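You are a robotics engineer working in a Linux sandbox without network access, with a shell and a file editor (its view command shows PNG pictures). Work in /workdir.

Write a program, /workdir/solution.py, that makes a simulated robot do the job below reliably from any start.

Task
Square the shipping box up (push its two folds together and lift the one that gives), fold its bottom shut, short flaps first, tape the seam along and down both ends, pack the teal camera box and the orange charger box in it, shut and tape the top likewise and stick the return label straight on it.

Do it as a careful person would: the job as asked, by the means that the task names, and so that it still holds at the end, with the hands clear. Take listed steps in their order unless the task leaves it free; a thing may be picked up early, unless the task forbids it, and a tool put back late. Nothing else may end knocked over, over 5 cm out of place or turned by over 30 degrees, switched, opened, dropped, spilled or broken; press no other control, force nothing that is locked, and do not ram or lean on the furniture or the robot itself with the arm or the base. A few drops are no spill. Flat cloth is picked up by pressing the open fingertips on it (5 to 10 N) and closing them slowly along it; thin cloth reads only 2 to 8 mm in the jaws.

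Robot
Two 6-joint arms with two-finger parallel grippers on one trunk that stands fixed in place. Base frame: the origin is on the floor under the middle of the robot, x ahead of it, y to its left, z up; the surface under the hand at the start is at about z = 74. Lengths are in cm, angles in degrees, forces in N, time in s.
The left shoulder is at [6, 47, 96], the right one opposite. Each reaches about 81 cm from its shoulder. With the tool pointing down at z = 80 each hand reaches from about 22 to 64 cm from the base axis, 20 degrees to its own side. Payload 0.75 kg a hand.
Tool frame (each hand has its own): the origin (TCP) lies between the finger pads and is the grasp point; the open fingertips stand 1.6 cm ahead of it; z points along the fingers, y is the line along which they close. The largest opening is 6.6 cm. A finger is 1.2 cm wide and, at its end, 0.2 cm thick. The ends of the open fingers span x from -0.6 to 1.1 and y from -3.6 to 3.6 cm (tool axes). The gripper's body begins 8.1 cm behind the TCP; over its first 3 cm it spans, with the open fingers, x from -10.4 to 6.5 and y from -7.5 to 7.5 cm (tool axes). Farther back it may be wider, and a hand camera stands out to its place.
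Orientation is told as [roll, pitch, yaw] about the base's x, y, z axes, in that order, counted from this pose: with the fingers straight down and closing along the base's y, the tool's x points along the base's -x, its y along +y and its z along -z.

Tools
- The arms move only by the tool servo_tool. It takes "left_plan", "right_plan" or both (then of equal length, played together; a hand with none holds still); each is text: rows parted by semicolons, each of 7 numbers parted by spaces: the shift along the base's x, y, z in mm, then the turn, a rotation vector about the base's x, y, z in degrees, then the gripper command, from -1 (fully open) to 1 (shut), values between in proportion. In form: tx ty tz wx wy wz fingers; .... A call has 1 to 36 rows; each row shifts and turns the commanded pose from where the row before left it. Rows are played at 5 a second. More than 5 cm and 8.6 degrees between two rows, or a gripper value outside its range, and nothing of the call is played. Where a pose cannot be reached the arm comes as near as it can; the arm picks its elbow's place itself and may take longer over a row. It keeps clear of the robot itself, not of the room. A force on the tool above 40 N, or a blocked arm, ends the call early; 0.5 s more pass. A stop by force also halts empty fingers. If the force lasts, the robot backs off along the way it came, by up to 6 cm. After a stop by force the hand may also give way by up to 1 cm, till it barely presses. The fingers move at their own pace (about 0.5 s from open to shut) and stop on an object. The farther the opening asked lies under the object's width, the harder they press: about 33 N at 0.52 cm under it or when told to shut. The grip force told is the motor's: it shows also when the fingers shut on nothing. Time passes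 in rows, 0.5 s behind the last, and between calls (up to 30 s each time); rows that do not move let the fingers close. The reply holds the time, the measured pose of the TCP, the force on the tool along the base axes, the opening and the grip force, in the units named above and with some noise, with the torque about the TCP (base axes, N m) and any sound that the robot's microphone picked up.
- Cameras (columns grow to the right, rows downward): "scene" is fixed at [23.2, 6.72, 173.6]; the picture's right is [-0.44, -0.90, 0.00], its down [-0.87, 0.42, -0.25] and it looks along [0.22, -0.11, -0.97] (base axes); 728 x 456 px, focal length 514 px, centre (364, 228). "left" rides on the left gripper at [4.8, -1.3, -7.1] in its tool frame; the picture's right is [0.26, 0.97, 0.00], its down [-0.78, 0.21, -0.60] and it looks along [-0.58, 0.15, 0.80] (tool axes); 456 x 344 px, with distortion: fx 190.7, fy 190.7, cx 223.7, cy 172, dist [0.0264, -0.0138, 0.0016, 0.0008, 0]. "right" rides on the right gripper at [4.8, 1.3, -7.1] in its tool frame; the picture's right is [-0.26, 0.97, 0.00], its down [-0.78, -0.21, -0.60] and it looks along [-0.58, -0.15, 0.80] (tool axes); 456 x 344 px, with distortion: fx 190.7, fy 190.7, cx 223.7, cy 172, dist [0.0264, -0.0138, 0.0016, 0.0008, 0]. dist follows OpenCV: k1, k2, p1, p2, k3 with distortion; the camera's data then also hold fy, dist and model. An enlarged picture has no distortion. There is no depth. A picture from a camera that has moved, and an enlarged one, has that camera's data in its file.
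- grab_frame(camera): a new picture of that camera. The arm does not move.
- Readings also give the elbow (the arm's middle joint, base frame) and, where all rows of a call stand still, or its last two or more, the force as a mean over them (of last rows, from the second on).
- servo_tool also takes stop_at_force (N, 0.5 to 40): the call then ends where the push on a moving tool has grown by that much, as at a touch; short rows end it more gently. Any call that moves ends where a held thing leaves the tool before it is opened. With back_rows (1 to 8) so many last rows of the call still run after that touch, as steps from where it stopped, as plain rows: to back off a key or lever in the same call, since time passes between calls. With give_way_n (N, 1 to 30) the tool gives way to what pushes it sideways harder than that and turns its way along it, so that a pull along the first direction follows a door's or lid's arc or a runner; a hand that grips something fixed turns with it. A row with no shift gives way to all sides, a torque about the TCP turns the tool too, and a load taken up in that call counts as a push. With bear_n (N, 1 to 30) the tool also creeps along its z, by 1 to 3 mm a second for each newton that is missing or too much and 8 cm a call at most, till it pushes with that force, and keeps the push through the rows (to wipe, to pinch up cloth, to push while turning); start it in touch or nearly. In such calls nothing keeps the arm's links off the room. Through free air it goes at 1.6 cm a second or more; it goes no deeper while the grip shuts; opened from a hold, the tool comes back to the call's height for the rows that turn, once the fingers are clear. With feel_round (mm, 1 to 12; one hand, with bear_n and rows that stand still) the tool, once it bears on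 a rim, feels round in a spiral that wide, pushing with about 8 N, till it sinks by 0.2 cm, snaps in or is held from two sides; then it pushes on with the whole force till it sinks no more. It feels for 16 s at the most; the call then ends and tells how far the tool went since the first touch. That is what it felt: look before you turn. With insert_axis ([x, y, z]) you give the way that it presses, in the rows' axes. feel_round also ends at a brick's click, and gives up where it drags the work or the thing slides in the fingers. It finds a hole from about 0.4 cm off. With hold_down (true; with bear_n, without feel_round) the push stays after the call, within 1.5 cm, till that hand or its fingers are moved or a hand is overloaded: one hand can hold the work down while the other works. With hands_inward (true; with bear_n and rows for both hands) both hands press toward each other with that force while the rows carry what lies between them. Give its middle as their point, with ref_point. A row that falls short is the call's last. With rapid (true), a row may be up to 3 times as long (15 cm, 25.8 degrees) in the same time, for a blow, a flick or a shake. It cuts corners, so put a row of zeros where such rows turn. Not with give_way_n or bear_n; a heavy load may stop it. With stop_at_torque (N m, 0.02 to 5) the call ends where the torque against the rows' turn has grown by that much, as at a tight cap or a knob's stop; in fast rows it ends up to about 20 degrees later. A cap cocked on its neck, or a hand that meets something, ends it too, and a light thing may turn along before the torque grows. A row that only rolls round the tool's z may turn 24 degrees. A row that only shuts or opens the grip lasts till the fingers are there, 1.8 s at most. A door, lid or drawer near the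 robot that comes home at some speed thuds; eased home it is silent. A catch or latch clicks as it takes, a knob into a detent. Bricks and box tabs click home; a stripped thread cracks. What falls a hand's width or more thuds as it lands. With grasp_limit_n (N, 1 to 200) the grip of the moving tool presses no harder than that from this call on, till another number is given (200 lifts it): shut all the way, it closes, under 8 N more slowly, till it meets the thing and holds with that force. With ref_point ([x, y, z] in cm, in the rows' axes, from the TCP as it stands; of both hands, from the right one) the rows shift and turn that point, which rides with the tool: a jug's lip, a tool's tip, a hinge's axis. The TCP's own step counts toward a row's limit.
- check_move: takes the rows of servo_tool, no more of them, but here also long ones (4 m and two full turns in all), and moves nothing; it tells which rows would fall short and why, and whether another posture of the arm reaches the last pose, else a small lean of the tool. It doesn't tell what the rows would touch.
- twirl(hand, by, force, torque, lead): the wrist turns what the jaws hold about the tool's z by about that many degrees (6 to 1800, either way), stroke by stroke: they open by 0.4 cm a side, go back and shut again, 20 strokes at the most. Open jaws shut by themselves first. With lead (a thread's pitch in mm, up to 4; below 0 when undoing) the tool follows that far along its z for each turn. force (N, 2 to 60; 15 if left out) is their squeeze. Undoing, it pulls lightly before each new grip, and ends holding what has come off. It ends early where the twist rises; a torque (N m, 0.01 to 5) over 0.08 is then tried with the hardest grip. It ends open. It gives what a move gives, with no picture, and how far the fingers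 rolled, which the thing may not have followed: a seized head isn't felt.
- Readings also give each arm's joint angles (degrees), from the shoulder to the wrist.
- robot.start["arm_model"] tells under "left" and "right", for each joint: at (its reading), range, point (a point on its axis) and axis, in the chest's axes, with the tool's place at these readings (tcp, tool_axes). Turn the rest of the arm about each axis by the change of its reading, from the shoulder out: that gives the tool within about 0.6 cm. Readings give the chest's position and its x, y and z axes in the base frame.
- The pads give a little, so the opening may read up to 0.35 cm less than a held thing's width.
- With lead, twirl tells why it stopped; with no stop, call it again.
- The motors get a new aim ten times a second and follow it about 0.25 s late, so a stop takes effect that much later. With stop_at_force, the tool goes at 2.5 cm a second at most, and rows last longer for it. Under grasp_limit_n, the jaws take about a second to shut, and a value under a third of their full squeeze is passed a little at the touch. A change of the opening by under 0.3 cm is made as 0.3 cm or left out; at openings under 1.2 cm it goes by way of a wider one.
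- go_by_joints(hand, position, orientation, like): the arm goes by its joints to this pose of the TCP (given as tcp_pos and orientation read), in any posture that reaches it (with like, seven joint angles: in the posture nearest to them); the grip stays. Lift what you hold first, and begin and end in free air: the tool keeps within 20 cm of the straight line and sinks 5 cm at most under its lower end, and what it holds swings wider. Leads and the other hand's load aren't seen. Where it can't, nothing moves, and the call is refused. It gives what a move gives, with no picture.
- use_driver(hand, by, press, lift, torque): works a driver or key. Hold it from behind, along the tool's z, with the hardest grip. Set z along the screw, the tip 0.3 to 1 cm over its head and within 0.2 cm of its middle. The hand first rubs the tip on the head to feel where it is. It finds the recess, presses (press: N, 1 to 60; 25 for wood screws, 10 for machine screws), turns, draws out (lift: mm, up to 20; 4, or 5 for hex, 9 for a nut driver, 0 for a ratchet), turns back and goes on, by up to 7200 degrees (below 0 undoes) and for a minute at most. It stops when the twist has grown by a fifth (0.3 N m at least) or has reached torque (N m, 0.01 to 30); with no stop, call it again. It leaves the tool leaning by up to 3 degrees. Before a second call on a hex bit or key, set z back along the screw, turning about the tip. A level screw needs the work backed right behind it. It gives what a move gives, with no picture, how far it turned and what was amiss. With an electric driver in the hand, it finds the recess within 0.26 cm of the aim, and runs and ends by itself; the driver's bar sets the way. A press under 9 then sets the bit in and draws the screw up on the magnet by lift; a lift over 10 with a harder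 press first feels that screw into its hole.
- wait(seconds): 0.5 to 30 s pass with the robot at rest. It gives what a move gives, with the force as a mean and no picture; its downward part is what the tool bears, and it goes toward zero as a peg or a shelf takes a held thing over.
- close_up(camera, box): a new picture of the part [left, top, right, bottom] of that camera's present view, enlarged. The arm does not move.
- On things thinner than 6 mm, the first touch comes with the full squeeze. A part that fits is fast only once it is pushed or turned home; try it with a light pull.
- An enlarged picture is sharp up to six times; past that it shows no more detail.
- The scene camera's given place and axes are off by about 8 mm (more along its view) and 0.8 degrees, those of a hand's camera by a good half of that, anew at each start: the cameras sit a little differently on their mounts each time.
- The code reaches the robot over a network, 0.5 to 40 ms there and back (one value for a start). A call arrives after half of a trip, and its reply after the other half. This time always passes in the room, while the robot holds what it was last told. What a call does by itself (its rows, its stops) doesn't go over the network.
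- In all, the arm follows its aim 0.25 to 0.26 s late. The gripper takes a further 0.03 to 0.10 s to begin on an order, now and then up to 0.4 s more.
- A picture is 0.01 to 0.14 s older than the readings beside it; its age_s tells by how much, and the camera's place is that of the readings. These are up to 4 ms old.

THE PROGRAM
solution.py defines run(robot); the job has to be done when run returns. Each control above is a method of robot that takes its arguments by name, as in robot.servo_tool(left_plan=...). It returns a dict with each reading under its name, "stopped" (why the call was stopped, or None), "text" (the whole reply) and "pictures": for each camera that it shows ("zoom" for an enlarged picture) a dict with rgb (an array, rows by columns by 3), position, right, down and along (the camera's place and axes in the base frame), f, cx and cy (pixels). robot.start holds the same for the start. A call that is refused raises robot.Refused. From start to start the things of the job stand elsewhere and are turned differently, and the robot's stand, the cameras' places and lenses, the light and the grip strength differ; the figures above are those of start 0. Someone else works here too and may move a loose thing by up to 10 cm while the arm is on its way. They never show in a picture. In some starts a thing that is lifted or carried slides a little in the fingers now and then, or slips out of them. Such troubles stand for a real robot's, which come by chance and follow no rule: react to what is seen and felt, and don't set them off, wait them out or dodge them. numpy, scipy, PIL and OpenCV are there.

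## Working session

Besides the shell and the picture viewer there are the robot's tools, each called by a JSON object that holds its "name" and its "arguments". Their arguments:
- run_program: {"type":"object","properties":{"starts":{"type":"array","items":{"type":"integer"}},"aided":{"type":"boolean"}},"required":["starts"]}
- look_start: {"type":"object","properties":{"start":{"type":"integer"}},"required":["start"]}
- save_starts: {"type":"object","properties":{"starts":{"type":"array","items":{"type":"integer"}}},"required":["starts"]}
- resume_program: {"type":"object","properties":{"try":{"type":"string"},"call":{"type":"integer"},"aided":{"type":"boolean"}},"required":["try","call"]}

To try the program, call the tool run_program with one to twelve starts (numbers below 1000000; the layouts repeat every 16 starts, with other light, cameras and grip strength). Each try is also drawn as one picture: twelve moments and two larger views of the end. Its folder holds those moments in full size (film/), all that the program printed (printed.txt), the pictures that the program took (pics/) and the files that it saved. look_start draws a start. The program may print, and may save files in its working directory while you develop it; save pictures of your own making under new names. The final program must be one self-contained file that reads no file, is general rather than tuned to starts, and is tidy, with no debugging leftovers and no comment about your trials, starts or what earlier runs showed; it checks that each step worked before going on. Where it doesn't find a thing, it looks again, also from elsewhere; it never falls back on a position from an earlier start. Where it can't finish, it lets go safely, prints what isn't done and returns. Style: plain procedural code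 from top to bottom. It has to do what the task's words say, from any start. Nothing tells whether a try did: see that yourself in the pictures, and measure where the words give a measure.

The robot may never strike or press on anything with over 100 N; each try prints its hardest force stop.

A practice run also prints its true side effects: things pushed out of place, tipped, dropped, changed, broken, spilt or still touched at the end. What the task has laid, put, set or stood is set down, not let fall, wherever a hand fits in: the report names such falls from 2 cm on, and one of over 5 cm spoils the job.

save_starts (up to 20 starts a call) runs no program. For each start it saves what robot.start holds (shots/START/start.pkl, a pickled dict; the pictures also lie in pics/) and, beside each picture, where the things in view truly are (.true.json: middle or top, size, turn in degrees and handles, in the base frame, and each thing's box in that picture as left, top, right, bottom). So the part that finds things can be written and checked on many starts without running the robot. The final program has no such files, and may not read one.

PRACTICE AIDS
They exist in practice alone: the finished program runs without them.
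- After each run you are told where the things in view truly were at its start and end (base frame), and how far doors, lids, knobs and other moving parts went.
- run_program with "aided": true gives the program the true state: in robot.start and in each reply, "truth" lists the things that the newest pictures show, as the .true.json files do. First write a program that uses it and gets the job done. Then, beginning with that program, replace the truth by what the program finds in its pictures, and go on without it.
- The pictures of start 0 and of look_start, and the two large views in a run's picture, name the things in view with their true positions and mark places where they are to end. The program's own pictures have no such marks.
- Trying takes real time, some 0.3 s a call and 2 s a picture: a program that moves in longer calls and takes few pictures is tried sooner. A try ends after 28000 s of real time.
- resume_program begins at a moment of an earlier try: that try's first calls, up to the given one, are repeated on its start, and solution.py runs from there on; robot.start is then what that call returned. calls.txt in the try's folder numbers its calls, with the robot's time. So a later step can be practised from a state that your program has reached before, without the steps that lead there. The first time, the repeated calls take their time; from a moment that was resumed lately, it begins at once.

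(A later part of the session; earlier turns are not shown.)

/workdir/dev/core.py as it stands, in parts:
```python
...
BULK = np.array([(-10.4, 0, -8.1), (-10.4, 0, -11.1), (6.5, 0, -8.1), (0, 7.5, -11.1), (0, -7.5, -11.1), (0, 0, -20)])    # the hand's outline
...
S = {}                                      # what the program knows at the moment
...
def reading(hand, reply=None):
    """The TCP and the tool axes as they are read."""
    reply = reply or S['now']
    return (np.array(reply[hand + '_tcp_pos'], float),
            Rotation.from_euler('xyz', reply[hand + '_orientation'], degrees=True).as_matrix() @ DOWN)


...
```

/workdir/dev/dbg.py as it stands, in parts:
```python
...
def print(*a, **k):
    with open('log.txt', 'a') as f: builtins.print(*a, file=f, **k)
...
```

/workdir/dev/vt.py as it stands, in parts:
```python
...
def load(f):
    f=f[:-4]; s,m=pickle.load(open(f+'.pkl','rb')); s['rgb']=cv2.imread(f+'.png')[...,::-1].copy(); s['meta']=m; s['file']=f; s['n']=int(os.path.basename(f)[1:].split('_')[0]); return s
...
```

```bash
cd /workdir && cat t | head -30; cat m; cat d; cat dry.py | head -80
```

```text
#!/usr/bin/env python3
"""t RUN from to : trace of calls"""
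import sys,json,glob,numpy as np
d=sorted(glob.glob(f'/workdir/runs/{sys.argv[1]}*'))[0]; a,b=int(sys.argv[2]),int(sys.argv[3]); hands=sys.argv[4] if len(sys.argv)>4 else 'lr'
f=lambda v,n=1:' '.join(f'{x:.{n}f}' for x in v); last={}
for l in open(d+'/data.jsonl'):
    j=json.loads(l)
    if a<=j['n']<=b:
        r=j['r']; s=f"{j['n']} {j['by'].split('/')[-1][-22:]}"
        for h in ('left','right'):
            if h[0] in hands and (j['goal'][h],j['push'][h],r[h+'_width'])!=last.get(h):
                s+=f" |{h[0].upper()} p={f(j['pose'][h])} e={f(np.array(j['pose'][h])-j['goal'][h][0])} F={f(r[h+'_contact_force'],0)} w={r[h+'_width']}"
            last[h]=(j['goal'][h],j['push'][h],r[h+'_width'])
        T={t['name']:t for t in r.get('truth',[])}; ab={'left':'L','right':'R','front':'F','back':'K','wall':'w','top':'t','bottom':'b','flap':''}
        t=T.get('shipping box'); x=(f"{f(t['centre'])} y{t['yaw']:.0f} t{t['tilt']} " if t else '')+' '.join(sorted(''.join(ab[w] for w in n.split()[2:])[::-1]+f"={t['now']:.0f}" for n,t in T.items() if 'now' in t and abs(t['now'])>=1.5 and 'back wall' not in n and 'right wall' not in n))
        if 'red tape gun' in T and 'g' in hands: t=T['red tape gun']; x+=f" G {f(t['centre'])} y{t['yaw']:.0f} t{t['tilt']}"
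        print(s,r.get('heard') or '','||'+x if x!=last.get('x') else ''); last['x']=x
#!/bin/bash
# m RUN cols scale [pattern]  -> pics/m.png
rm -f /workdir/pics/m.png; d=$(ls -d /workdir/runs/$1* | head -1); python3 /workdir/mont.py /workdir/pics/m.png $2 $3 $(ls $d/${4:-p[0-9]*}.png)
#!/bin/bash
cd /workdir; python3 dry.py "$@" | sed 's/drag_flat: L table [-0-9.]*;//; s/let_go: L table [-0-9.]*;//; s/push_folds: L table [-0-9.]*;//; s/fold_short_flaps: . other arm [12][.0-9]*;\?//g; s/  */ /g; s/^\(== [0-9]* t=[0-9]*\).*/\1/' | tr '\n' ' ' | sed 's/==/\n/g'; echo
#!/usr/bin/env python3
"""dry.py START... : kinematic dry run of solution.py (no physics)"""
import sys,os,pickle,json,copy,shutil,glob,numpy as np
from scipy.spatial.transform import Rotation as Rot
EDGE={0:(23,47.5,64),1:(32.7,42.6,75),2:(27.8,42,68),3:(27.5,50,68),4:(28,47,68),5:(27.5,52,68),6:(22.5,46,60),7:(27.6,42.5,68),8:(22,36.5,64),9:(22,47.6,56.3),10:(22.3,57,60),11:(27.5,45,68),12:(27,47,68),13:(31,45,70),14:(27,52,66),15:(22,47,60)}
FLATS={0:(41.5,-11.5,-90),1:(53.3,-15.1,-111),2:(46.9,-13.6,-74),3:(41.5,0,-70),4:(43.8,-8.9,-76),5:(45.8,-1.1,-107),6:(46.6,-10,-110),7:(51.6,-14.7,-86),8:(41.5,-21.5,-90),9:(36.7,-11.5,-85),10:(36.7,-3.7,-82),11:(46.4,-8.8,-97),12:(42.8,-7.9,-67),13:(49.8,-10.5,-94),14:(45.2,-8.2,-76),15:(39.2,-9.6,-105)}
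GUNS={0:(44.5,-50.5,10),1:(53,-53.4,11),2:(48,-60.4,-7),3:(49.7,-45.2,17),4:(46.2,-54.1,12),5:(48.9,-42.8,-9),6:(43.8,-51.4,-3),7:(49.4,-52.8,5),8:(44.5,-60.5,10),9:(44.9,-47.1,1),10:(43.5,-44,10),11:(48,-52,0),12:(50.7,-53.4,19),13:(52,-52,5),14:(48.1,-48.6,-3),15:(45,-48.9,29)}
H=('left','right')
G=np.array([[x,y,z] for x in(-10.4,-5,0,6.5) for y in(-2,2) for z in(-8.1,-11.1)]+[[x,y,z] for x in(-2,2) for y in(-7.5,-4,4,7.5) for z in(-8.1,-11.1)]+[[0,0,-15],[0,0,-20],[0,0,-4],[0,0,0]])
def dry(st):
    d=f'/tmp/dry_start{st}'; shutil.rmtree(d,ignore_errors=True); os.makedirs(d)
    start=pickle.load(open(f'/workdir/shots/{st%16}/start.pkl','rb'))
    T=json.load(open(f'/workdir/shots/{st%16}/pics/000_scene.true.json')); T={t['name']:t for t in (T if isinstance(T,list) else T['things'])}
    os.chdir(d); ns={}; exec(compile(open('/workdir/solution.py').read(),'solution.py','exec'),ns); S=ns['S']; ns['RESUME']=None
    W={}
    class R:
        class Refused(Exception): pass
        def __init__(s): s.start=start; s.q=None; s.t=0; s.w={h:6.6 for h in H}
        def setup(s):
            if s.q is None: s.q={h:np.delete(np.array(S['now'][h+'_joint angles'],float),2) for h in H}; s.p={h:copy.deepcopy(S['aim'][h]) for h in H}
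            s.at=ns['where']()
        def warn(s,k,m):
            k=(s.at,k); W[k]=min(W.get(k,99),m)
        def pts(s,h):
            P,_,t,m=ns['chain'](h,s.q[h]); return t+G@m.T, np.linspace(P[2],P[3],7), t+np.array([[0,k*(s.w[h]/2+e),z] for k in(1,-1) for e,z in((.2,1.6),(1.5,-3))])@m.T
        def chk(s,h):
            g,f,tips=s.pts(h); g2,f2,_=s.pts('left' if h=='right' else 'right'); h=h[0].upper()
            if g[:-2,2].min()<74.8: s.warn(h+' table',g[:-2,2].min()-74)
            a=np.vstack([g,f])
            if ((a[:,0]<17.8)&(a[:,2]<83)).any(): s.warn(h+' body',a[a[:,2]<83,0].min())
            dd=np.linalg.norm(a[:,None]-np.vstack([g2,f2])[None],axis=-1).min()
            if dd<2: s.warn(h+' other arm',dd)
            if a[:,1].min()<min(-66,GUNS[st%16][1]-16) and h=='R': s.warn('R wall',a[:,1].min())
            if 'at' not in S: return
            a=np.vstack([a,tips]); z=a[:,2]-74
            dd=(S['foot'](a[:,1])+.73*z-a[:,0])[z<22]
            if len(dd) and dd.min()<1: s.warn(h+' leaflet',dd.min())
            for n,top in ((ns['LABEL'],7.6),(ns['GUN'],5.6),(ns['TEAL'],4.2),(ns['ORANGE'],3.4)):
                if n==ns['GUN'] and ('gun' in s.at or 'tape' in s.at) or n==ns['LABEL'] and 'take_label' in s.at: continue
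                if n in ns['SIZES'] and ('move_item' in s.at or S['at'][n][0][2]>74.3): continue
                dd=np.hypot(np.maximum(ns['apart'](a,n),0),np.maximum(z-top,0)).min()
                if n==ns['LABEL']:
                    c,u,v=ns['frame'](n); b=(a-c)@np.column_stack([u,v,[0,0,1]])
                    ds=np.minimum(np.linalg.norm(np.maximum(np.abs(b-[2.9,0,3.75])-[5.3,5.9,3.75],0),axis=1),np.linalg.norm(np.maximum(np.abs(b-[0,0,7.5])-[5.7,3.8,.2],0),axis=1)+.5); dd=ds.min()
                    if dd<.8 and os.environ.get('V'): c,u,v=ns['frame'](); print(s.at,h,((a[ds.argmin()]-c)@np.column_stack([u,v,[0,0,1]])).round(1),round(dd,1))
                if dd<.8: s.warn(h+' '+n.split()[0 if n in ns['SIZES'] else 1],dd)
        def reply(s,text=''):
            r={'clock':s.t,'heard':'rip','stopped':None,'text':text}
            for h in H:
                _,_,p,m=ns['chain'](h,s.q[h]); F=np.zeros(3)
                r.update({h+'_tcp_pos':p.tolist(),h+'_orientation':Rot.from_matrix(m@ns['DOWN']).as_euler('xyz',degrees=True).tolist(),h+'_contact_force':F.tolist(),h+'_wrist_torque':[0,0,0],h+'_width':s.w[h],h+'_grasp_force':30,h+'_joint angles':np.insert(s.q[h],2,0).tolist()})
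            return r
        def servo_tool(s,**k):
            s.setup(); rows={h:np.array([[float(x) for x in r.split()] for r in k[h+'_plan'].split(';')]) for h in H if h+'_plan' in k}
            for i in range(len(list(rows.values())[0])):
                s.t+=.2
                for h,r in rows.items():
                    p,m=s.p[h]; s.p[h]=(p+r[i,:3]/10,Rot.from_rotvec(r[i,3:6],degrees=True).as_matrix()@m); s.w[h]=3.3*(1-r[i,6])
                    q=ns['solve'](h,*s.p[h],s.q[h])
                    if q is None or min((q-ns['LOWEST']).min(),(ns['HIGHEST']-q).min())<0: s.warn(h+' LIMIT'+('' if q is None else str(np.argmin(np.minimum(q-ns['LOWEST'],ns['HIGHEST']-q)))),ns['slack'](q))
                    if q is not None:
                        if np.abs(q-s.q[h]).max()>35: s.warn(h+' fast',-np.abs(q-s.q[h]).max())
                        s.q[h]=q
                    s.chk(h)
            s.t+=.5; return s.reply()
        def go_by_joints(s,hand,position,orientation,like):
            s.setup(); m=Rot.from_euler('xyz',orientation,degrees=True).as_matrix()@ns['DOWN']; s.p[hand]=(np.array(position),m)
            s.q[hand]=ns['solve'](hand,np.array(position),m,np.delete(np.array(like),2)); s.t+=2; return s.reply()
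        def wait(s,seconds): s.setup(); s.t+=seconds; return s.reply()
        def close_up(s,camera,box): return {}
    def survey():
        P=lambda x,y,*_:np.array([x,y,74.]); e,l,f=EDGE[st%16]; tt=lambda n,a=0:(P(*T[n]['centre']),T[n]['yaw']+a)
        S.update(table=74.,found=set(),size=dict(ns['SIZES']),box=dict(rim=None,wall=3.2,flaps=(0,0,0,0)),foot=np.poly1d([0,f]),near=e); S['far left']=l
        S['at']={ns['BOX']:(P(*FLATS[st%16]),FLATS[st%16][2]+180),ns['GUN']:(P(*GUNS[st%16]),GUNS[st%16][2]),ns['LABEL']:tt(ns['LABEL'],90),ns['TEAL']:tt(ns['TEAL']),ns['ORANGE']:tt(ns['ORANGE'])}
        ns['park'](*H)
    ns['JOB']=((survey,''),)+ns['JOB'][1:]; ns['survey']=survey
    def views(*a): yield []
    ns['views']=views; ns['find']=lambda *a:(S['box'].update(wall=np.float64(S['box']['wall'])),True)[1]; ns['still_there']=lambda *a:None; ns['follow']=lambda n,*a:ns['frame'](n); ns['label_waits']=lambda:None; ns['label_on_box']=lambda:0; S['taped']=True; ns['mark']=lambda *a:None
    ns['touch']=lambda h,way=-ns['Z'],reach=4,step=.25:(ns['shift'](h,way*1.2),S['goal'][h][0])[1]
    ns['pinch']=lambda h,*a:ns['set_grip'](h,1.)
```

```bash
cd /workdir && ./t 116_start2 203 280 | cut -c1-190
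```

```text
203 pinch:1107 |L p=38.8 -15.7 81.2 e=0.9 -0.1 0.4 F=-9 13 3 w=0.27 |R p=34.1 -17.7 75.6 e=0.0 -0.1 -0.0 F=4 2 22 w=0.0  ||42.6 -7.6 74.2 y-81 t0 bK=-87 wL=3
204 crack_walls:1109 |L p=37.9 -11.0 91.9 e=0.4 -0.1 -0.3 F=11 -18 -1 w=0.27  ||42.5 -7.6 74.3 y-81 t2 bF=2 bK=-90 wL=45
205 crack_walls:1111 |L p=37.8 -10.8 91.6 e=0.4 0.2 -0.6 F=8 -10 -3 w=0.25 |R p=34.1 -17.6 75.8 e=-0.0 0.1 0.1 F=-0 2 -5 w=0.0  ||42.2 -7.0 74.3 y-83 t0 bK=-89 wL=44
206 crack_walls:1112 |L p=37.5 -10.9 91.6 e=0.1 0.1 -0.6 F=9 -13 -3 w=0.23 |R p=30.0 -18.2 80.6 e=-0.2 -0.2 -0.0 F=5 6 -7 w=0.0  ||40.1 -5.4 76.2 y-84 t10 bK=-80 tF=2 wL=31
207 crack_walls:1113 |L p=37.8 -15.4 84.0 e=-0.0 -0.1 -0.1 F=-9 13 3 w=0.23  ||41.9 -7.9 74.3 y-84 t1 bK=-89 wL=12
208 crack_walls:1114 |L p=37.8 -15.5 84.2 e=0.0 -0.2 0.0 F=-9 13 3 w=6.57  ||41.9 -7.9 74.2 y-84 t0 bK=-86 wL=12
209 crack_walls:1115 |L p=37.5 -8.8 89.4 e=0.2 0.1 -1.2 F=10 -13 -4 w=6.57 |R p=29.9 -18.0 86.8 e=-0.3 -0.0 0.1 F=-0 -1 -6 w=0.0  
210 peer:930 |L p=45.9 29.2 123.1 e=0.1 0.2 -0.2 F=8 -1 4 w=6.57  
211 peer:930 |L p=33.6 27.1 114.9 e=0.1 0.1 -0.3 F=0 -1 1 w=6.57  
212 peer:930 |R p=50.1 -44.7 131.2 e=-0.3 -0.4 0.1 F=0 1 -4 w=0.0  ||41.9 -7.9 74.2 y-84 t0 
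213 peer:930 |R p=34.4 -33.5 111.9 e=-0.1 0.1 0.4 F=-4 -2 -3 w=0.0  ||41.9 -7.9 74.2 y-84 t0 bK=-86
214 views:930  
218 ready:1870 |L p=44.6 29.2 120.4 e=-0.1 0.1 -0.6 F=-2 2 -4 w=6.57  
219 ready:1870 |R p=42.1 -32.1 116.2 e=-0.1 -0.0 0.4 F=2 -0 2 w=0.0  
220 ready:1870 |L p=42.4 -8.4 85.2 e=-0.1 -0.2 -0.1 F=-11 13 2 w=6.57 |R p=46.3 -28.4 85.8 e=0.0 0.0 0.2 F=-10 -4 -0 w=0.0  ||41.9 -7.9 74.2 y-84 t0 bK=-86 wL=12
221 ready:1870  
223 drag_flat:1870 |L p=42.4 -8.4 77.7 e=-0.0 -0.1 0.0 F=-10 11 5 w=6.57 |R p=46.0 -28.5 77.9 e=-0.2 -0.0 -0.1 F=3 1 4 w=6.58  ||41.8 -7.9 74.4 y-84 t1 bK=-86 wL=5
224 touch:1870 |L p=42.5 -8.4 77.6 e=0.1 -0.2 0.2 F=-7 7 5 w=6.57  
225 touch:1870 |L p=42.5 -8.4 77.3 e=0.1 -0.2 0.2 F=-8 10 4 w=6.57  ||41.8 -7.9 74.2 y-84 t0 bK=-86 wL=4
226 touch:1870 |L p=42.6 -8.4 77.2 e=0.1 -0.2 0.3 F=-6 7 5 w=6.57  
227 touch:1870 |L p=42.6 -8.4 77.0 e=0.1 -0.2 0.3 F=-8 10 6 w=6.57  ||41.8 -7.9 74.2 y-84 t0 bK=-86 wL=3
228 touch:1870 |L p=42.6 -8.4 76.8 e=0.1 -0.2 0.4 F=-9 11 8 w=6.57  ||41.8 -7.9 74.2 y-84 t0 bK=-86 wL=2
229 touch:1870 |L p=42.6 -8.5 76.8 e=0.2 -0.3 0.6 F=-9 12 10 w=6.58  ||41.9 -8.0 74.2 y-84 t0 bK=-86 wL=2
230 touch:1870 |L p=42.7 -8.6 76.8 e=0.2 -0.4 0.8 F=-7 8 9 w=6.59  ||42.0 -8.1 74.2 y-84 t0 bK=-86 wL=2
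231 touch:1870 |L p=42.8 -8.8 76.8 e=0.3 -0.5 1.1 F=-11 12 12 w=6.59  ||42.1 -8.3 74.2 y-84 t0 bK=-86 wL=2
232 touch:1870 |L p=42.5 -8.4 76.8 e=0.1 -0.2 -0.0 F=11 -14 -4 w=6.57  ||41.9 -7.9 74.2 y-84 t0 bK=-86 wL=2
233 touch:1870 |R p=45.9 -28.5 77.5 e=-0.4 -0.1 -0.2 F=1 -1 5 w=6.58  ||41.8 -7.9 74.2 y-84 t0 bK=-86 wL=2
234 touch:1870 |R p=45.9 -28.5 77.4 e=-0.3 -0.1 -0.1 F=2 -0 4 w=6.58  
235 touch:1870 |R p=45.9 -28.5 77.1 e=-0.4 -0.1 -0.1 F=1 -0 5 w=6.57  
236 touch:1870 |R p=46.0 -28.5 77.0 e=-0.3 -0.0 0.0 F=-1 -1 9 w=6.54  ||41.8 -7.9 74.3 y-84 t0 bK=-86 wL=2
237 touch:1870 |R p=46.0 -28.5 76.8 e=-0.3 -0.1 0.1 F=-3 -2 10 w=6.54  ||41.8 -7.9 74.4 y-84 t1 bK=-86 wL=2
238 touch:1870 |R p=46.0 -28.5 76.7 e=-0.3 -0.1 0.2 F=-6 -3 15 w=6.54  ||41.8 -7.9 74.6 y-84 t2 bK=-86 wL=2
239 touch:1870 |R p=46.0 -28.5 76.7 e=-0.3 -0.1 0.0 F=0 -0 3 w=6.59  
240 drag_flat:1870 |L p=41.3 -11.6 76.7 e=1.4 0.7 -0.0 F=-8 16 16 w=6.57 |R p=44.0 -31.8 77.1 e=0.3 0.6 0.4 F=12 6 11 w=6.53  ||40.7 -11.1 74.2 y-86 t0 bK=-86 wL=2
241 drag_flat:1870 |L p=41.3 -11.6 76.8 e=2.5 1.2 -0.0 F=10 -6 8 w=6.53 |R p=43.8 -32.1 77.0 e=0.2 0.8 0.3 F=11 7 10 w=6.53  ||40.7 -11.3 74.2 y-87 t0 bK=-86 wL=2
242 drag_flat:1870 |L p=40.8 -11.8 76.9 e=3.1 1.5 0.1 F=14 -11 7 w=6.49 |R p=43.6 -32.3 76.9 e=0.1 0.9 0.2 F=9 7 8 w=6.54  ||40.3 -11.6 74.3 y-86 t1 bK=-86 wL=2
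243 drag_flat:1870 |L p=40.2 -12.1 76.9 e=3.2 1.5 0.2 F=14 -11 8 w=6.49 |R p=43.5 -32.5 76.9 e=-0.2 0.8 0.2 F=-4 4 11 w=6.55  ||39.6 -11.8 74.4 y-84 t1 bK=-86 wL=2
244 drag_flat:1870 |L p=40.2 -12.3 77.1 e=1.8 0.7 0.3 F=-6 10 14 w=6.53 |R p=43.6 -32.5 76.7 e=-0.2 0.4 0.0 F=-9 -2 15 w=6.55  ||39.6 -11.9 74.5 y-84 t2 bK=-86 wL=2
245 drag_flat:1870 |L p=40.1 -12.2 76.7 e=1.6 0.8 -0.0 F=-6 10 12 w=6.55 |R p=43.7 -32.4 77.0 e=-0.1 0.4 0.3 F=4 1 6 w=6.6  ||39.5 -11.8 74.2 y-84 t0 bK=-86 wL=2
246 drag_flat:1870 |L p=40.1 -12.2 76.7 e=1.6 0.8 -0.1 F=-5 10 29 w=6.55 |R p=43.3 -32.9 86.2 e=-0.5 -0.0 -0.5 F=-1 -0 -7 w=6.58  
247 let_go:1875 |L p=39.9 -8.7 87.5 e=0.2 0.2 -1.1 F=0 -0 -7 w=6.57 |R p=43.3 -34.2 98.6 e=-0.1 -0.1 -0.4 F=-0 1 -6 w=6.58  
248 park:1875 |L p=45.5 30.1 120.8 e=0.3 0.3 -0.1 F=7 -3 4 w=6.57 |R p=35.8 -33.9 111.7 e=-0.3 -0.1 -0.1 F=8 2 4 w=6.58  
249 see:1876 |L p=33.0 26.9 115.2 e=0.2 0.4 -0.5 F=4 -2 3 w=6.57  
250 see:1876 |R p=34.0 -34.8 111.0 e=-0.3 -0.0 -0.1 F=2 1 2 w=6.58  
251 see:1876  
255 swing:1148 |R p=40.5 -30.8 115.4 e=-0.4 -0.1 -0.3 F=7 2 6 w=6.58  ||39.5 -11.8 74.2 y-84 t0 bK=-86
256 swing:1148 |L p=45.2 32.1 118.3 e=0.1 0.1 -0.4 F=8 0 5 w=6.57  
257 ready:1148 |L p=38.4 3.8 91.1 e=-0.1 0.1 -0.4 F=-8 8 -0 w=6.57 |R p=42.5 -42.4 86.5 e=-0.2 -0.1 -0.4 F=1 -0 3 w=6.58  ||39.5 -11.8 74.2 y-84 t0 bK=-86 wL=2
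258 trim:1148  
260 push_folds:1150 |L p=38.9 1.3 76.8 e=0.2 0.1 0.1 F=-1 2 4 w=0.0 |R p=42.4 -42.3 76.9 e=-0.3 0.0 0.1 F=1 0 4 w=6.58  
261 touch:1152 |L p=38.9 1.3 76.5 e=0.1 0.1 0.1 F=-4 4 4 w=0.0  
262 touch:1152 |L p=38.8 1.4 76.1 e=0.1 0.2 -0.0 F=-5 7 5 w=0.0  
263 touch:1152 |L p=38.8 1.4 76.0 e=0.1 0.2 0.1 F=-6 9 5 w=0.0  
264 touch:1152 |L p=38.7 1.2 75.8 e=0.0 -0.0 0.1 F=-6 7 4 w=0.0  
265 touch:1152 |L p=38.9 1.1 75.6 e=0.2 -0.1 0.2 F=-5 7 4 w=0.0  
266 touch:1152 |L p=38.9 1.1 75.4 e=0.2 -0.2 0.2 F=-9 8 5 w=0.0  
267 touch:1152 |L p=39.0 1.1 75.4 e=0.2 -0.2 0.4 F=-8 10 10 w=0.0  
268 touch:1152 |L p=39.0 1.1 75.4 e=0.2 -0.2 -0.0 F=1 -1 -4 w=0.0  
269 push_folds:1153 |R p=42.4 -41.2 76.0 e=-0.2 0.2 0.1 F=1 -1 4 w=6.58  
270 push_folds:1155 |L p=39.6 -0.2 75.6 e=0.7 0.5 0.0 F=-11 19 5 w=0.0 |R p=42.4 -39.4 80.0 e=-0.0 -0.7 -0.1 F=-2 -8 -6 w=6.59  ||39.9 -11.6 75.2 y-85 t5 bK=-85 wL=4
271 push_folds:1155 |L p=40.2 -0.6 75.6 e=1.2 1.5 -0.0 F=5 -5 -2 w=0.0 |R p=42.9 -38.8 86.5 e=0.8 -3.0 0.3 F=3 -1 4 w=6.59  ||40.3 -11.9 76.6 y-86 t13 bK=-89 wL=8
272 let_go:374 |L p=40.1 1.4 88.7 e=0.5 -0.2 0.8 F=0 -0 -7 w=0.0 |R p=42.9 -38.0 99.4 e=0.1 0.3 -0.1 F=1 0 -6 w=6.58  ||39.8 -11.3 74.2 y-91 t0 bK=-85 wL=3
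273 park:330 |L p=45.8 31.4 120.9 e=0.1 -0.7 1.6 F=8 -2 4 w=0.0 |R p=37.1 -40.7 111.2 e=0.0 0.1 0.2 F=8 2 5 w=6.58  ||39.8 -11.3 74.2 y-91 t0 bK=-85
274 swing:920 |L p=32.3 24.8 118.2 e=0.4 -0.4 1.3 F=6 -2 6 w=0.0  
275 swing:920 |R p=34.4 -34.9 111.2 e=0.2 0.0 0.2 F=3 2 1 w=6.58  
276 views:921  
280 drag_flat:1697 |L p=42.9 28.3 120.3 e=-0.1 -0.5 1.2 F=-6 2 -4 w=0.0  ||39.8 -11.3 74.2 y-91 t0 bK=-85 wL=3
```

```bash
cd /workdir && ./tt 116_start5 1 1 36 | cut -c1-130; echo; ./tt 116_start19 2 1 40 | cut -c1-130
```

```text
1 goal -14.8 -0.0 -3.7 |at -14.6 0.4 -2.3 |F 14 -6 -4 tz 0.10 w 2.16 |G -16.3 0.5 12.3  
2 goal -14.3 -0.0 -3.7 |at -14.3 0.3 -3.3 |F -17 6 -5 tz 0.12 w 2.16 |G -16.2 0.4 11.3  
3 goal -13.2 -0.1 -3.7 |at -13.2 -0.1 -3.6 |F -18 7 -6 tz 0.10 w 2.16 |G -15.2 0.1 10.9  
4 goal -12.7 -0.1 -3.7 |at -12.4 -0.1 -3.6 |F -20 7 -6 tz -0.54 w 2.16 |G -14.7 0.2 10.9 rip 
5 goal -11.6 -0.0 -5.2 |at -11.7 0.1 -4.2 |F -5 1 -1 tz -0.76 w 2.18 |G -14.5 0.2 10.3 rip 
6 goal -11.2 -0.1 -3.0 |at -11.6 0.1 -2.9 |F -9 2 -11 tz -0.73 w 2.18 |G -14.6 0.3 11.6 rip 
7 goal -10.8 -0.1 -1.2 |at -11.4 -0.1 -1.1 |F -9 2 -11 tz -0.79 w 2.21 |G -14.7 0.3 13.4 rip 
8 goal -10.5 -0.1 0.2 |at -10.7 -0.0 1.0 |F -15 4 -5 tz -0.60 w 2.21 |G -14.4 0.3 15.4 rip 
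9 goal -12.7 -0.1 0.4 |at -11.6 0.3 1.1 |F -7 2 -7 tz 0.17 w 2.16 |G -14.2 0.6 15.5  
10 goal -8.1 -0.2 3.6 |at -8.1 -0.0 3.9 |F -16 7 -4 tz 0.14 w 2.16 |G -10.1 0.3 18.4  
11 goal -8.1 -0.2 2.0 |at -7.8 -0.2 2.0 |F -2 0 4 tz 0.10 w 2.16 |G -9.9 0.3 16.5 rip 
12 goal -5.3 -0.1 2.0 |at -5.8 -0.1 2.0 |F -11 4 1 tz -0.10 w 2.16 |G -7.6 0.3 16.5 rip 
13 goal -5.3 -0.1 2.0 |at -5.6 -0.1 2.0 |F -9 3 -0 tz 0.04 w 2.16 |G -7.4 0.3 16.5  
14 goal -2.0 0.0 2.0 |at -2.0 -0.1 1.6 |F -11 6 -2 tz 0.04 w 2.16 |G -2.7 0.4 16.2 rip, rip 
15 goal 2.0 0.1 2.0 |at 2.4 -0.1 1.6 |F -10 4 -3 tz 0.04 w 2.16 |G 3.6 0.4 16.1 rip 
16 goal 6.0 0.1 2.0 |at 6.9 -0.1 1.5 |F -8 5 -4 tz -0.06 w 2.16 |G 10.8 0.5 15.6  
17 goal 9.5 0.2 2.0 |at 10.3 -0.2 1.4 |F -7 5 -4 tz -0.30 w 2.16 |G 17.4 0.4 14.1 snap, rip 
18 goal 10.1 0.3 2.0 |at 10.7 -0.0 1.4 |F -7 7 -3 tz -0.21 w 2.16 |G 17.9 0.5 14.1  
19 goal 10.7 0.3 2.0 |at 11.6 -0.0 1.4 |F -6 6 -4 tz -0.17 w 2.16 |G 18.6 0.5 14.1  
20 goal 11.3 0.3 2.0 |at 13.0 -0.1 0.6 |F -5 7 -6 tz 0.25 w 2.16 |G 19.5 0.6 13.5  
21 goal 13.2 0.4 -1.5 |at 13.3 0.5 -0.5 |F 4 -6 -2 tz 0.41 w 2.16 |G 21.5 0.8 11.5  
22 goal 12.7 0.1 -1.8 |at 12.6 0.6 -0.4 |F 4 0 -0 tz 0.87 w 2.21 |G 21.0 0.7 11.2  
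23 goal 11.8 -0.2 -0.9 |at 12.1 0.2 -0.3 |F 0 9 -7 tz 0.91 w 2.23 |G 21.0 0.3 10.7  
24 goal 11.0 -0.2 0.1 |at 11.6 0.0 0.4 |F 0 8 -8 tz 1.10 w 2.28 |G 21.0 0.2 10.7 rip 
25 goal 10.3 -0.3 -0.6 |at 10.9 0.0 -0.4 |F 6 1 2 tz 1.14 w 2.38 |G 20.9 0.3 9.1  
26 goal 10.1 -0.3 -2.0 |at 10.9 0.2 -1.7 |F 5 1 4 tz 1.11 w 2.38 |G 21.0 0.3 7.6 rip 
27 goal 10.1 -0.4 -2.5 |at 10.3 0.1 -1.7 |F 2 4 -13 tz 0.92 w 2.42 |G 19.7 0.4 8.3  
28 goal 9.8 -0.4 -2.7 |at 10.0 0.0 -1.8 |F 4 2 -14 tz 0.96 w 2.42 |G 18.6 0.4 8.8  
29 goal 9.7 -0.4 -3.0 |at 9.9 -0.0 -1.9 |F 4 2 -12 tz 0.94 w 2.42 |G 17.6 0.3 9.4 snap 
30 goal 14.5 -0.4 5.0 |at 14.4 -0.4 6.0 |F -2 3 -11 tz 0.28 w 2.42 |G 17.8 0.0 19.2  
31 goal -14.8 -0.0 -3.7 |at -13.7 0.6 0.0 |F 8 -5 9 tz 0.95 w 2.81 |G -13.5 -0.2 14.0  
32 goal -14.3 -0.0 -3.7 |at -13.5 0.6 0.1 |F -12 3 11 tz 0.84 w 2.83 |G -13.2 -0.3 14.0  
33 goal -13.2 -0.3 -3.7 |at -12.3 0.4 0.1 |F -10 3 12 tz 0.80 w 2.81 |G -12.1 -0.5 14.0  
34 goal -12.7 -0.5 -3.7 |at -9.5 0.7 -0.6 |F -11 4 9 tz 0.77 w 2.81 |G -10.4 -0.0 13.3  
35 goal -11.4 -0.9 -3.7 |at -8.3 0.2 -0.9 |F -7 6 5 tz 0.65 w 2.81 |G -9.9 -0.4 12.9  
36 goal -10.1 -1.0 -3.7 |at -7.6 -0.1 -1.1 |F -6 3 4 tz 0.38 w 2.81 |G -9.7 -0.6 12.6  

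1 goal -14.8 -0.0 -3.7 |at -15.1 0.4 -2.8 |F 15 -7 -1 tz 0.04 w 2.18 |G -16.7 0.8 11.7  42.6 -18.9 79.2 y175 t90
2 goal -14.3 0.0 -3.7 |at -14.4 0.1 -3.8 |F -15 5 -8 tz 0.15 w 2.18 |G -16.4 0.6 10.7  
3 goal -13.2 -0.1 -3.7 |at -13.1 0.1 -4.4 |F -17 7 -11 tz 0.14 w 2.18 |G -15.2 0.6 10.1  
4 goal -12.6 -0.1 -3.7 |at -12.0 -0.0 -4.3 |F -20 7 -10 tz -0.51 w 2.21 |G -14.6 0.5 10.1  
5 goal -11.4 -0.1 -3.7 |at -10.8 0.0 -4.3 |F -14 5 -10 tz -0.49 w 2.28 |G -14.6 0.5 10.1  
6 goal -10.1 -0.2 -3.7 |at -9.6 -0.0 -4.2 |F -14 4 -10 tz -0.55 w 2.34 |G -14.6 0.5 10.1  
7 goal -8.9 -0.2 -3.5 |at -8.5 -0.0 -4.0 |F -14 4 -11 tz -0.59 w 2.44 |G -14.7 0.6 10.0  
8 goal -7.6 -0.3 -3.3 |at -7.5 -0.2 -3.8 |F -12 3 -10 tz -0.68 w 2.54 |G -14.7 0.4 10.0  
9 goal -6.4 -0.2 -3.1 |at -6.6 -0.3 -3.6 |F -15 4 -9 tz -0.90 w 2.61 |G -14.8 0.4 9.9 rip 
10 goal -5.4 -0.2 -4.3 |at -5.9 -0.2 -4.0 |F 3 -3 0 tz -0.84 w 2.71 |G -14.8 0.5 9.2 snap, rip 
11 goal -5.0 -0.2 -1.9 |at -5.5 -0.3 -2.7 |F -7 1 -12 tz -0.81 w 2.74 |G -14.9 0.5 10.2 snap, rip 
12 goal -4.7 -0.1 -0.0 |at -5.3 -0.3 -0.9 |F -11 2 -12 tz -0.92 w 2.77 |G -14.9 0.5 12.0 rip 
13 goal -4.3 -0.0 1.5 |at -5.2 -0.3 0.8 |F -8 1 -11 tz -0.87 w 2.77 |G -15.0 0.5 13.5 rip 
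14 goal -12.7 0.3 0.4 |at -11.9 0.4 -0.1 |F -5 1 -12 tz -0.08 w 2.21 |G -14.7 1.3 13.4  
15 goal -9.0 0.1 3.6 |at -9.0 0.2 3.2 |F -16 7 -8 tz 0.12 w 2.18 |G -11.1 1.2 16.7  
16 goal -9.0 -0.0 2.0 |at -9.0 0.3 2.4 |F -0 1 8 tz 0.02 w 2.18 |G -10.9 1.2 16.0 rip 
17 goal -6.2 -0.2 2.0 |at -7.3 -0.0 2.3 |F -11 3 4 tz -0.29 w 2.18 |G -8.8 0.6 16.0 rip 
18 goal -6.2 -0.2 2.0 |at -7.2 -0.0 2.3 |F -8 2 3 tz -0.24 w 2.18 |G -8.7 0.7 16.0  
19 goal -2.0 -0.2 2.0 |at -2.9 -0.3 2.2 |F -10 4 1 tz -0.38 w 2.18 |G -3.1 0.3 16.0 rip, rip 
20 goal 2.0 -0.0 2.0 |at 1.2 -0.1 2.1 |F -9 5 0 tz -0.39 w 2.18 |G 2.6 0.5 15.9 rip, rip 
21 goal 6.0 0.1 2.0 |at 5.9 0.0 1.7 |F -7 5 -3 tz -0.45 w 2.21 |G 9.6 0.5 15.1 rip, rip, rip 
22 goal 9.5 0.0 2.0 |at 10.0 -0.0 1.2 |F -5 6 -4 tz -0.32 w 2.21 |G 16.5 0.5 13.7 rip, rip 
23 goal 10.1 0.0 2.0 |at 10.4 -0.1 1.2 |F -5 6 -9 tz -0.30 w 2.21 |G 17.0 0.5 13.6  
24 goal 10.7 0.1 2.0 |at 11.1 -0.0 1.3 |F -5 6 -8 tz -0.29 w 2.21 |G 17.6 0.6 13.6  
25 goal 11.3 0.1 2.0 |at 11.6 -0.0 1.2 |F -6 7 -8 tz -0.32 w 2.21 |G 18.2 0.6 13.6  
26 goal 11.9 0.1 2.0 |at 12.2 0.1 1.2 |F -6 7 -7 tz -0.34 w 2.21 |G 18.8 0.6 13.6  
27 goal 12.5 0.1 2.0 |at 12.8 0.0 1.2 |F -5 7 -7 tz -0.30 w 2.21 |G 19.4 0.6 13.6  
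28 goal 13.1 0.1 2.0 |at 14.5 -0.3 -0.0 |F -5 7 -12 tz 0.30 w 2.28 |G 20.8 0.4 11.7 rip 
29 goal 13.2 0.3 -1.5 |at 13.1 0.6 -0.9 |F 3 -6 1 tz 0.35 w 2.28 |G 20.9 0.9 10.0  
30 goal 12.6 -0.1 -1.8 |at 11.6 0.2 -0.7 |F 2 -0 2 tz 0.60 w 2.34 |G 19.8 0.5 9.6  
31 goal 11.8 -0.2 -0.9 |at 11.0 0.0 -0.1 |F 2 3 -1 tz 0.66 w 2.41 |G 19.9 0.4 9.4  
32 goal 11.0 -0.2 0.1 |at 10.4 -0.1 0.6 |F -0 4 -3 tz 0.81 w 2.51 |G 19.9 0.3 9.2  
33 goal 10.2 -0.2 1.1 |at 9.9 -0.1 1.3 |F 3 -2 -3 tz 0.80 w 2.57 |G 20.0 0.4 9.1 rip 
34 goal 9.6 -0.1 0.4 |at 9.6 -0.1 0.5 |F 2 -4 3 tz 0.92 w 2.67 |G 20.0 0.6 7.6  
35 goal 9.4 -0.1 -0.9 |at 9.4 0.2 -0.8 |F 5 -4 3 tz 0.96 w 2.71 |G 19.9 0.9 6.1  
36 goal 9.2 -0.3 -1.5 |at 8.8 -0.1 -1.0 |F 5 -2 -16 tz 0.59 w 2.74 |G 18.8 0.7 6.6  
37 goal 9.0 -0.3 -1.8 |at 8.7 0.3 -1.0 |F 5 -1 -14 tz 0.54 w 2.74 |G 18.1 0.9 7.3  
38 goal 8.7 -0.4 -2.2 |at 8.7 0.4 -1.2 |F 7 -1 -12 tz 0.63 w 2.74 |G 17.4 0.9 7.9  
39 goal 8.5 -0.6 -2.5 |at 8.7 0.5 -1.4 |F 9 -1 -8 tz 0.84 w 2.74 |G 16.6 0.9 8.4  
40 goal 8.3 -0.8 -2.9 |at 8.8 0.6 -1.6 |F 10 0 -8 tz 0.85 w 2.74 |G 15.8 0.9 8.8  
```

```bash
cd /workdir && cat dev/st.py; cat > /tmp/body.py <<'E'
exec(open('/workdir/dev/st.py').read())
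import json
st,D=pickle.load(open('/workdir/runs/116_start24/state_crack_walls1.pkl','rb')); S.update(st)
np.set_printoptions(precision=1,suppress=True,linewidth=200)
for l in open('/workdir/runs/116_start24/data.jsonl'):
    j=json.loads(l)
    if j['n'] in (201,223,225,237,283,294):
        S['now']=j['r']; p,a=reading('right'); print(j['n'],j['by'],p,'slant %.0f'%np.degrees(np.arccos(-a[2,2])),'x',a[:,0].round(2),j['r']['text'].split('\n')[0][-90:]); print((p+BULK@a.T).tolist().__repr__()[:0],(p+BULK@a.T).round(1).tolist())
E
python3 /tmp/body.py
```

```text
"""offline state loader"""
import sys,glob,pickle
for _f in ('core','vision','fit','see','steps','job'): exec(open(f'/workdir/dev/{_f}.py').read())
np.set_printoptions(precision=1,suppress=True,linewidth=200)
def state(run,tag):
    S.update(pickle.load(open(sorted(glob.glob(f'/workdir/runs/{run}*'))[0]+f'/state_{tag}.pkl','rb'))[0])
201 crack_walls/bend_back_flap:1097 [ 29.1 -23.5  79. ] slant 32 x [ 0.3 -0.9 -0.1] clock: 358.2
 [[22.1, -15.4, 86.6], [20.6, -16.1, 89.2], [27.2, -31.5, 85.4], [17.6, -27.6, 84.5], [29.9, -24.3, 92.4], [19.5, -27.9, 96.0]]
223 crack_walls:1100 [ 27.3 -16.7  80.5] slant 32 x [ 0.3 -0.9 -0.2] clock: 386.0
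 [[20.3, -9.9, 89.4], [19.1, -10.9, 92.0], [26.3, -25.4, 86.2], [16.5, -22.1, 86.3], [29.1, -18.8, 93.6], [19.2, -23.4, 97.5]]
225 crack_walls/touch:1101 [ 27.4 -16.4  80.5] slant 32 x [ 0.4 -0.9 -0.2] clock: 387.4
 [[20.4, -9.7, 89.4], [19.2, -10.7, 92.0], [26.4, -25.1, 86.1], [16.6, -21.9, 86.2], [29.2, -18.5, 93.6], [19.2, -23.2, 97.5]]
237 crack_walls/touch:1101 [ 27.9 -16.2  80.2] slant 33 x [ 0.4 -0.9 -0.2] clock: 396.2
 [[20.7, -9.5, 89.0], [19.4, -10.6, 91.5], [26.7, -24.9, 85.7], [16.9, -21.7, 85.6], [29.3, -18.4, 93.3], [19.3, -23.2, 96.9]]
283 crack_walls:1100 [ 26.9 -15.1  80.8] slant 32 x [ 0.3 -0.9 -0.2] clock: 466.3
 [[20.2, -8.2, 89.8], [19.0, -9.2, 92.4], [25.9, -23.8, 86.4], [16.1, -20.3, 86.7], [28.9, -17.2, 93.9], [18.9, -21.8, 97.9]]
294 crack_walls/touch:1101 [ 27.  -14.9  80.6] slant 32 x [ 0.3 -0.9 -0.2] clock: 474.2
 [[20.2, -8.2, 89.7], [19.0, -9.2, 92.3], [25.9, -23.6, 86.1], [16.1, -20.3, 86.4], [28.9, -17.2, 93.7], [19.0, -21.8, 97.6]]
```

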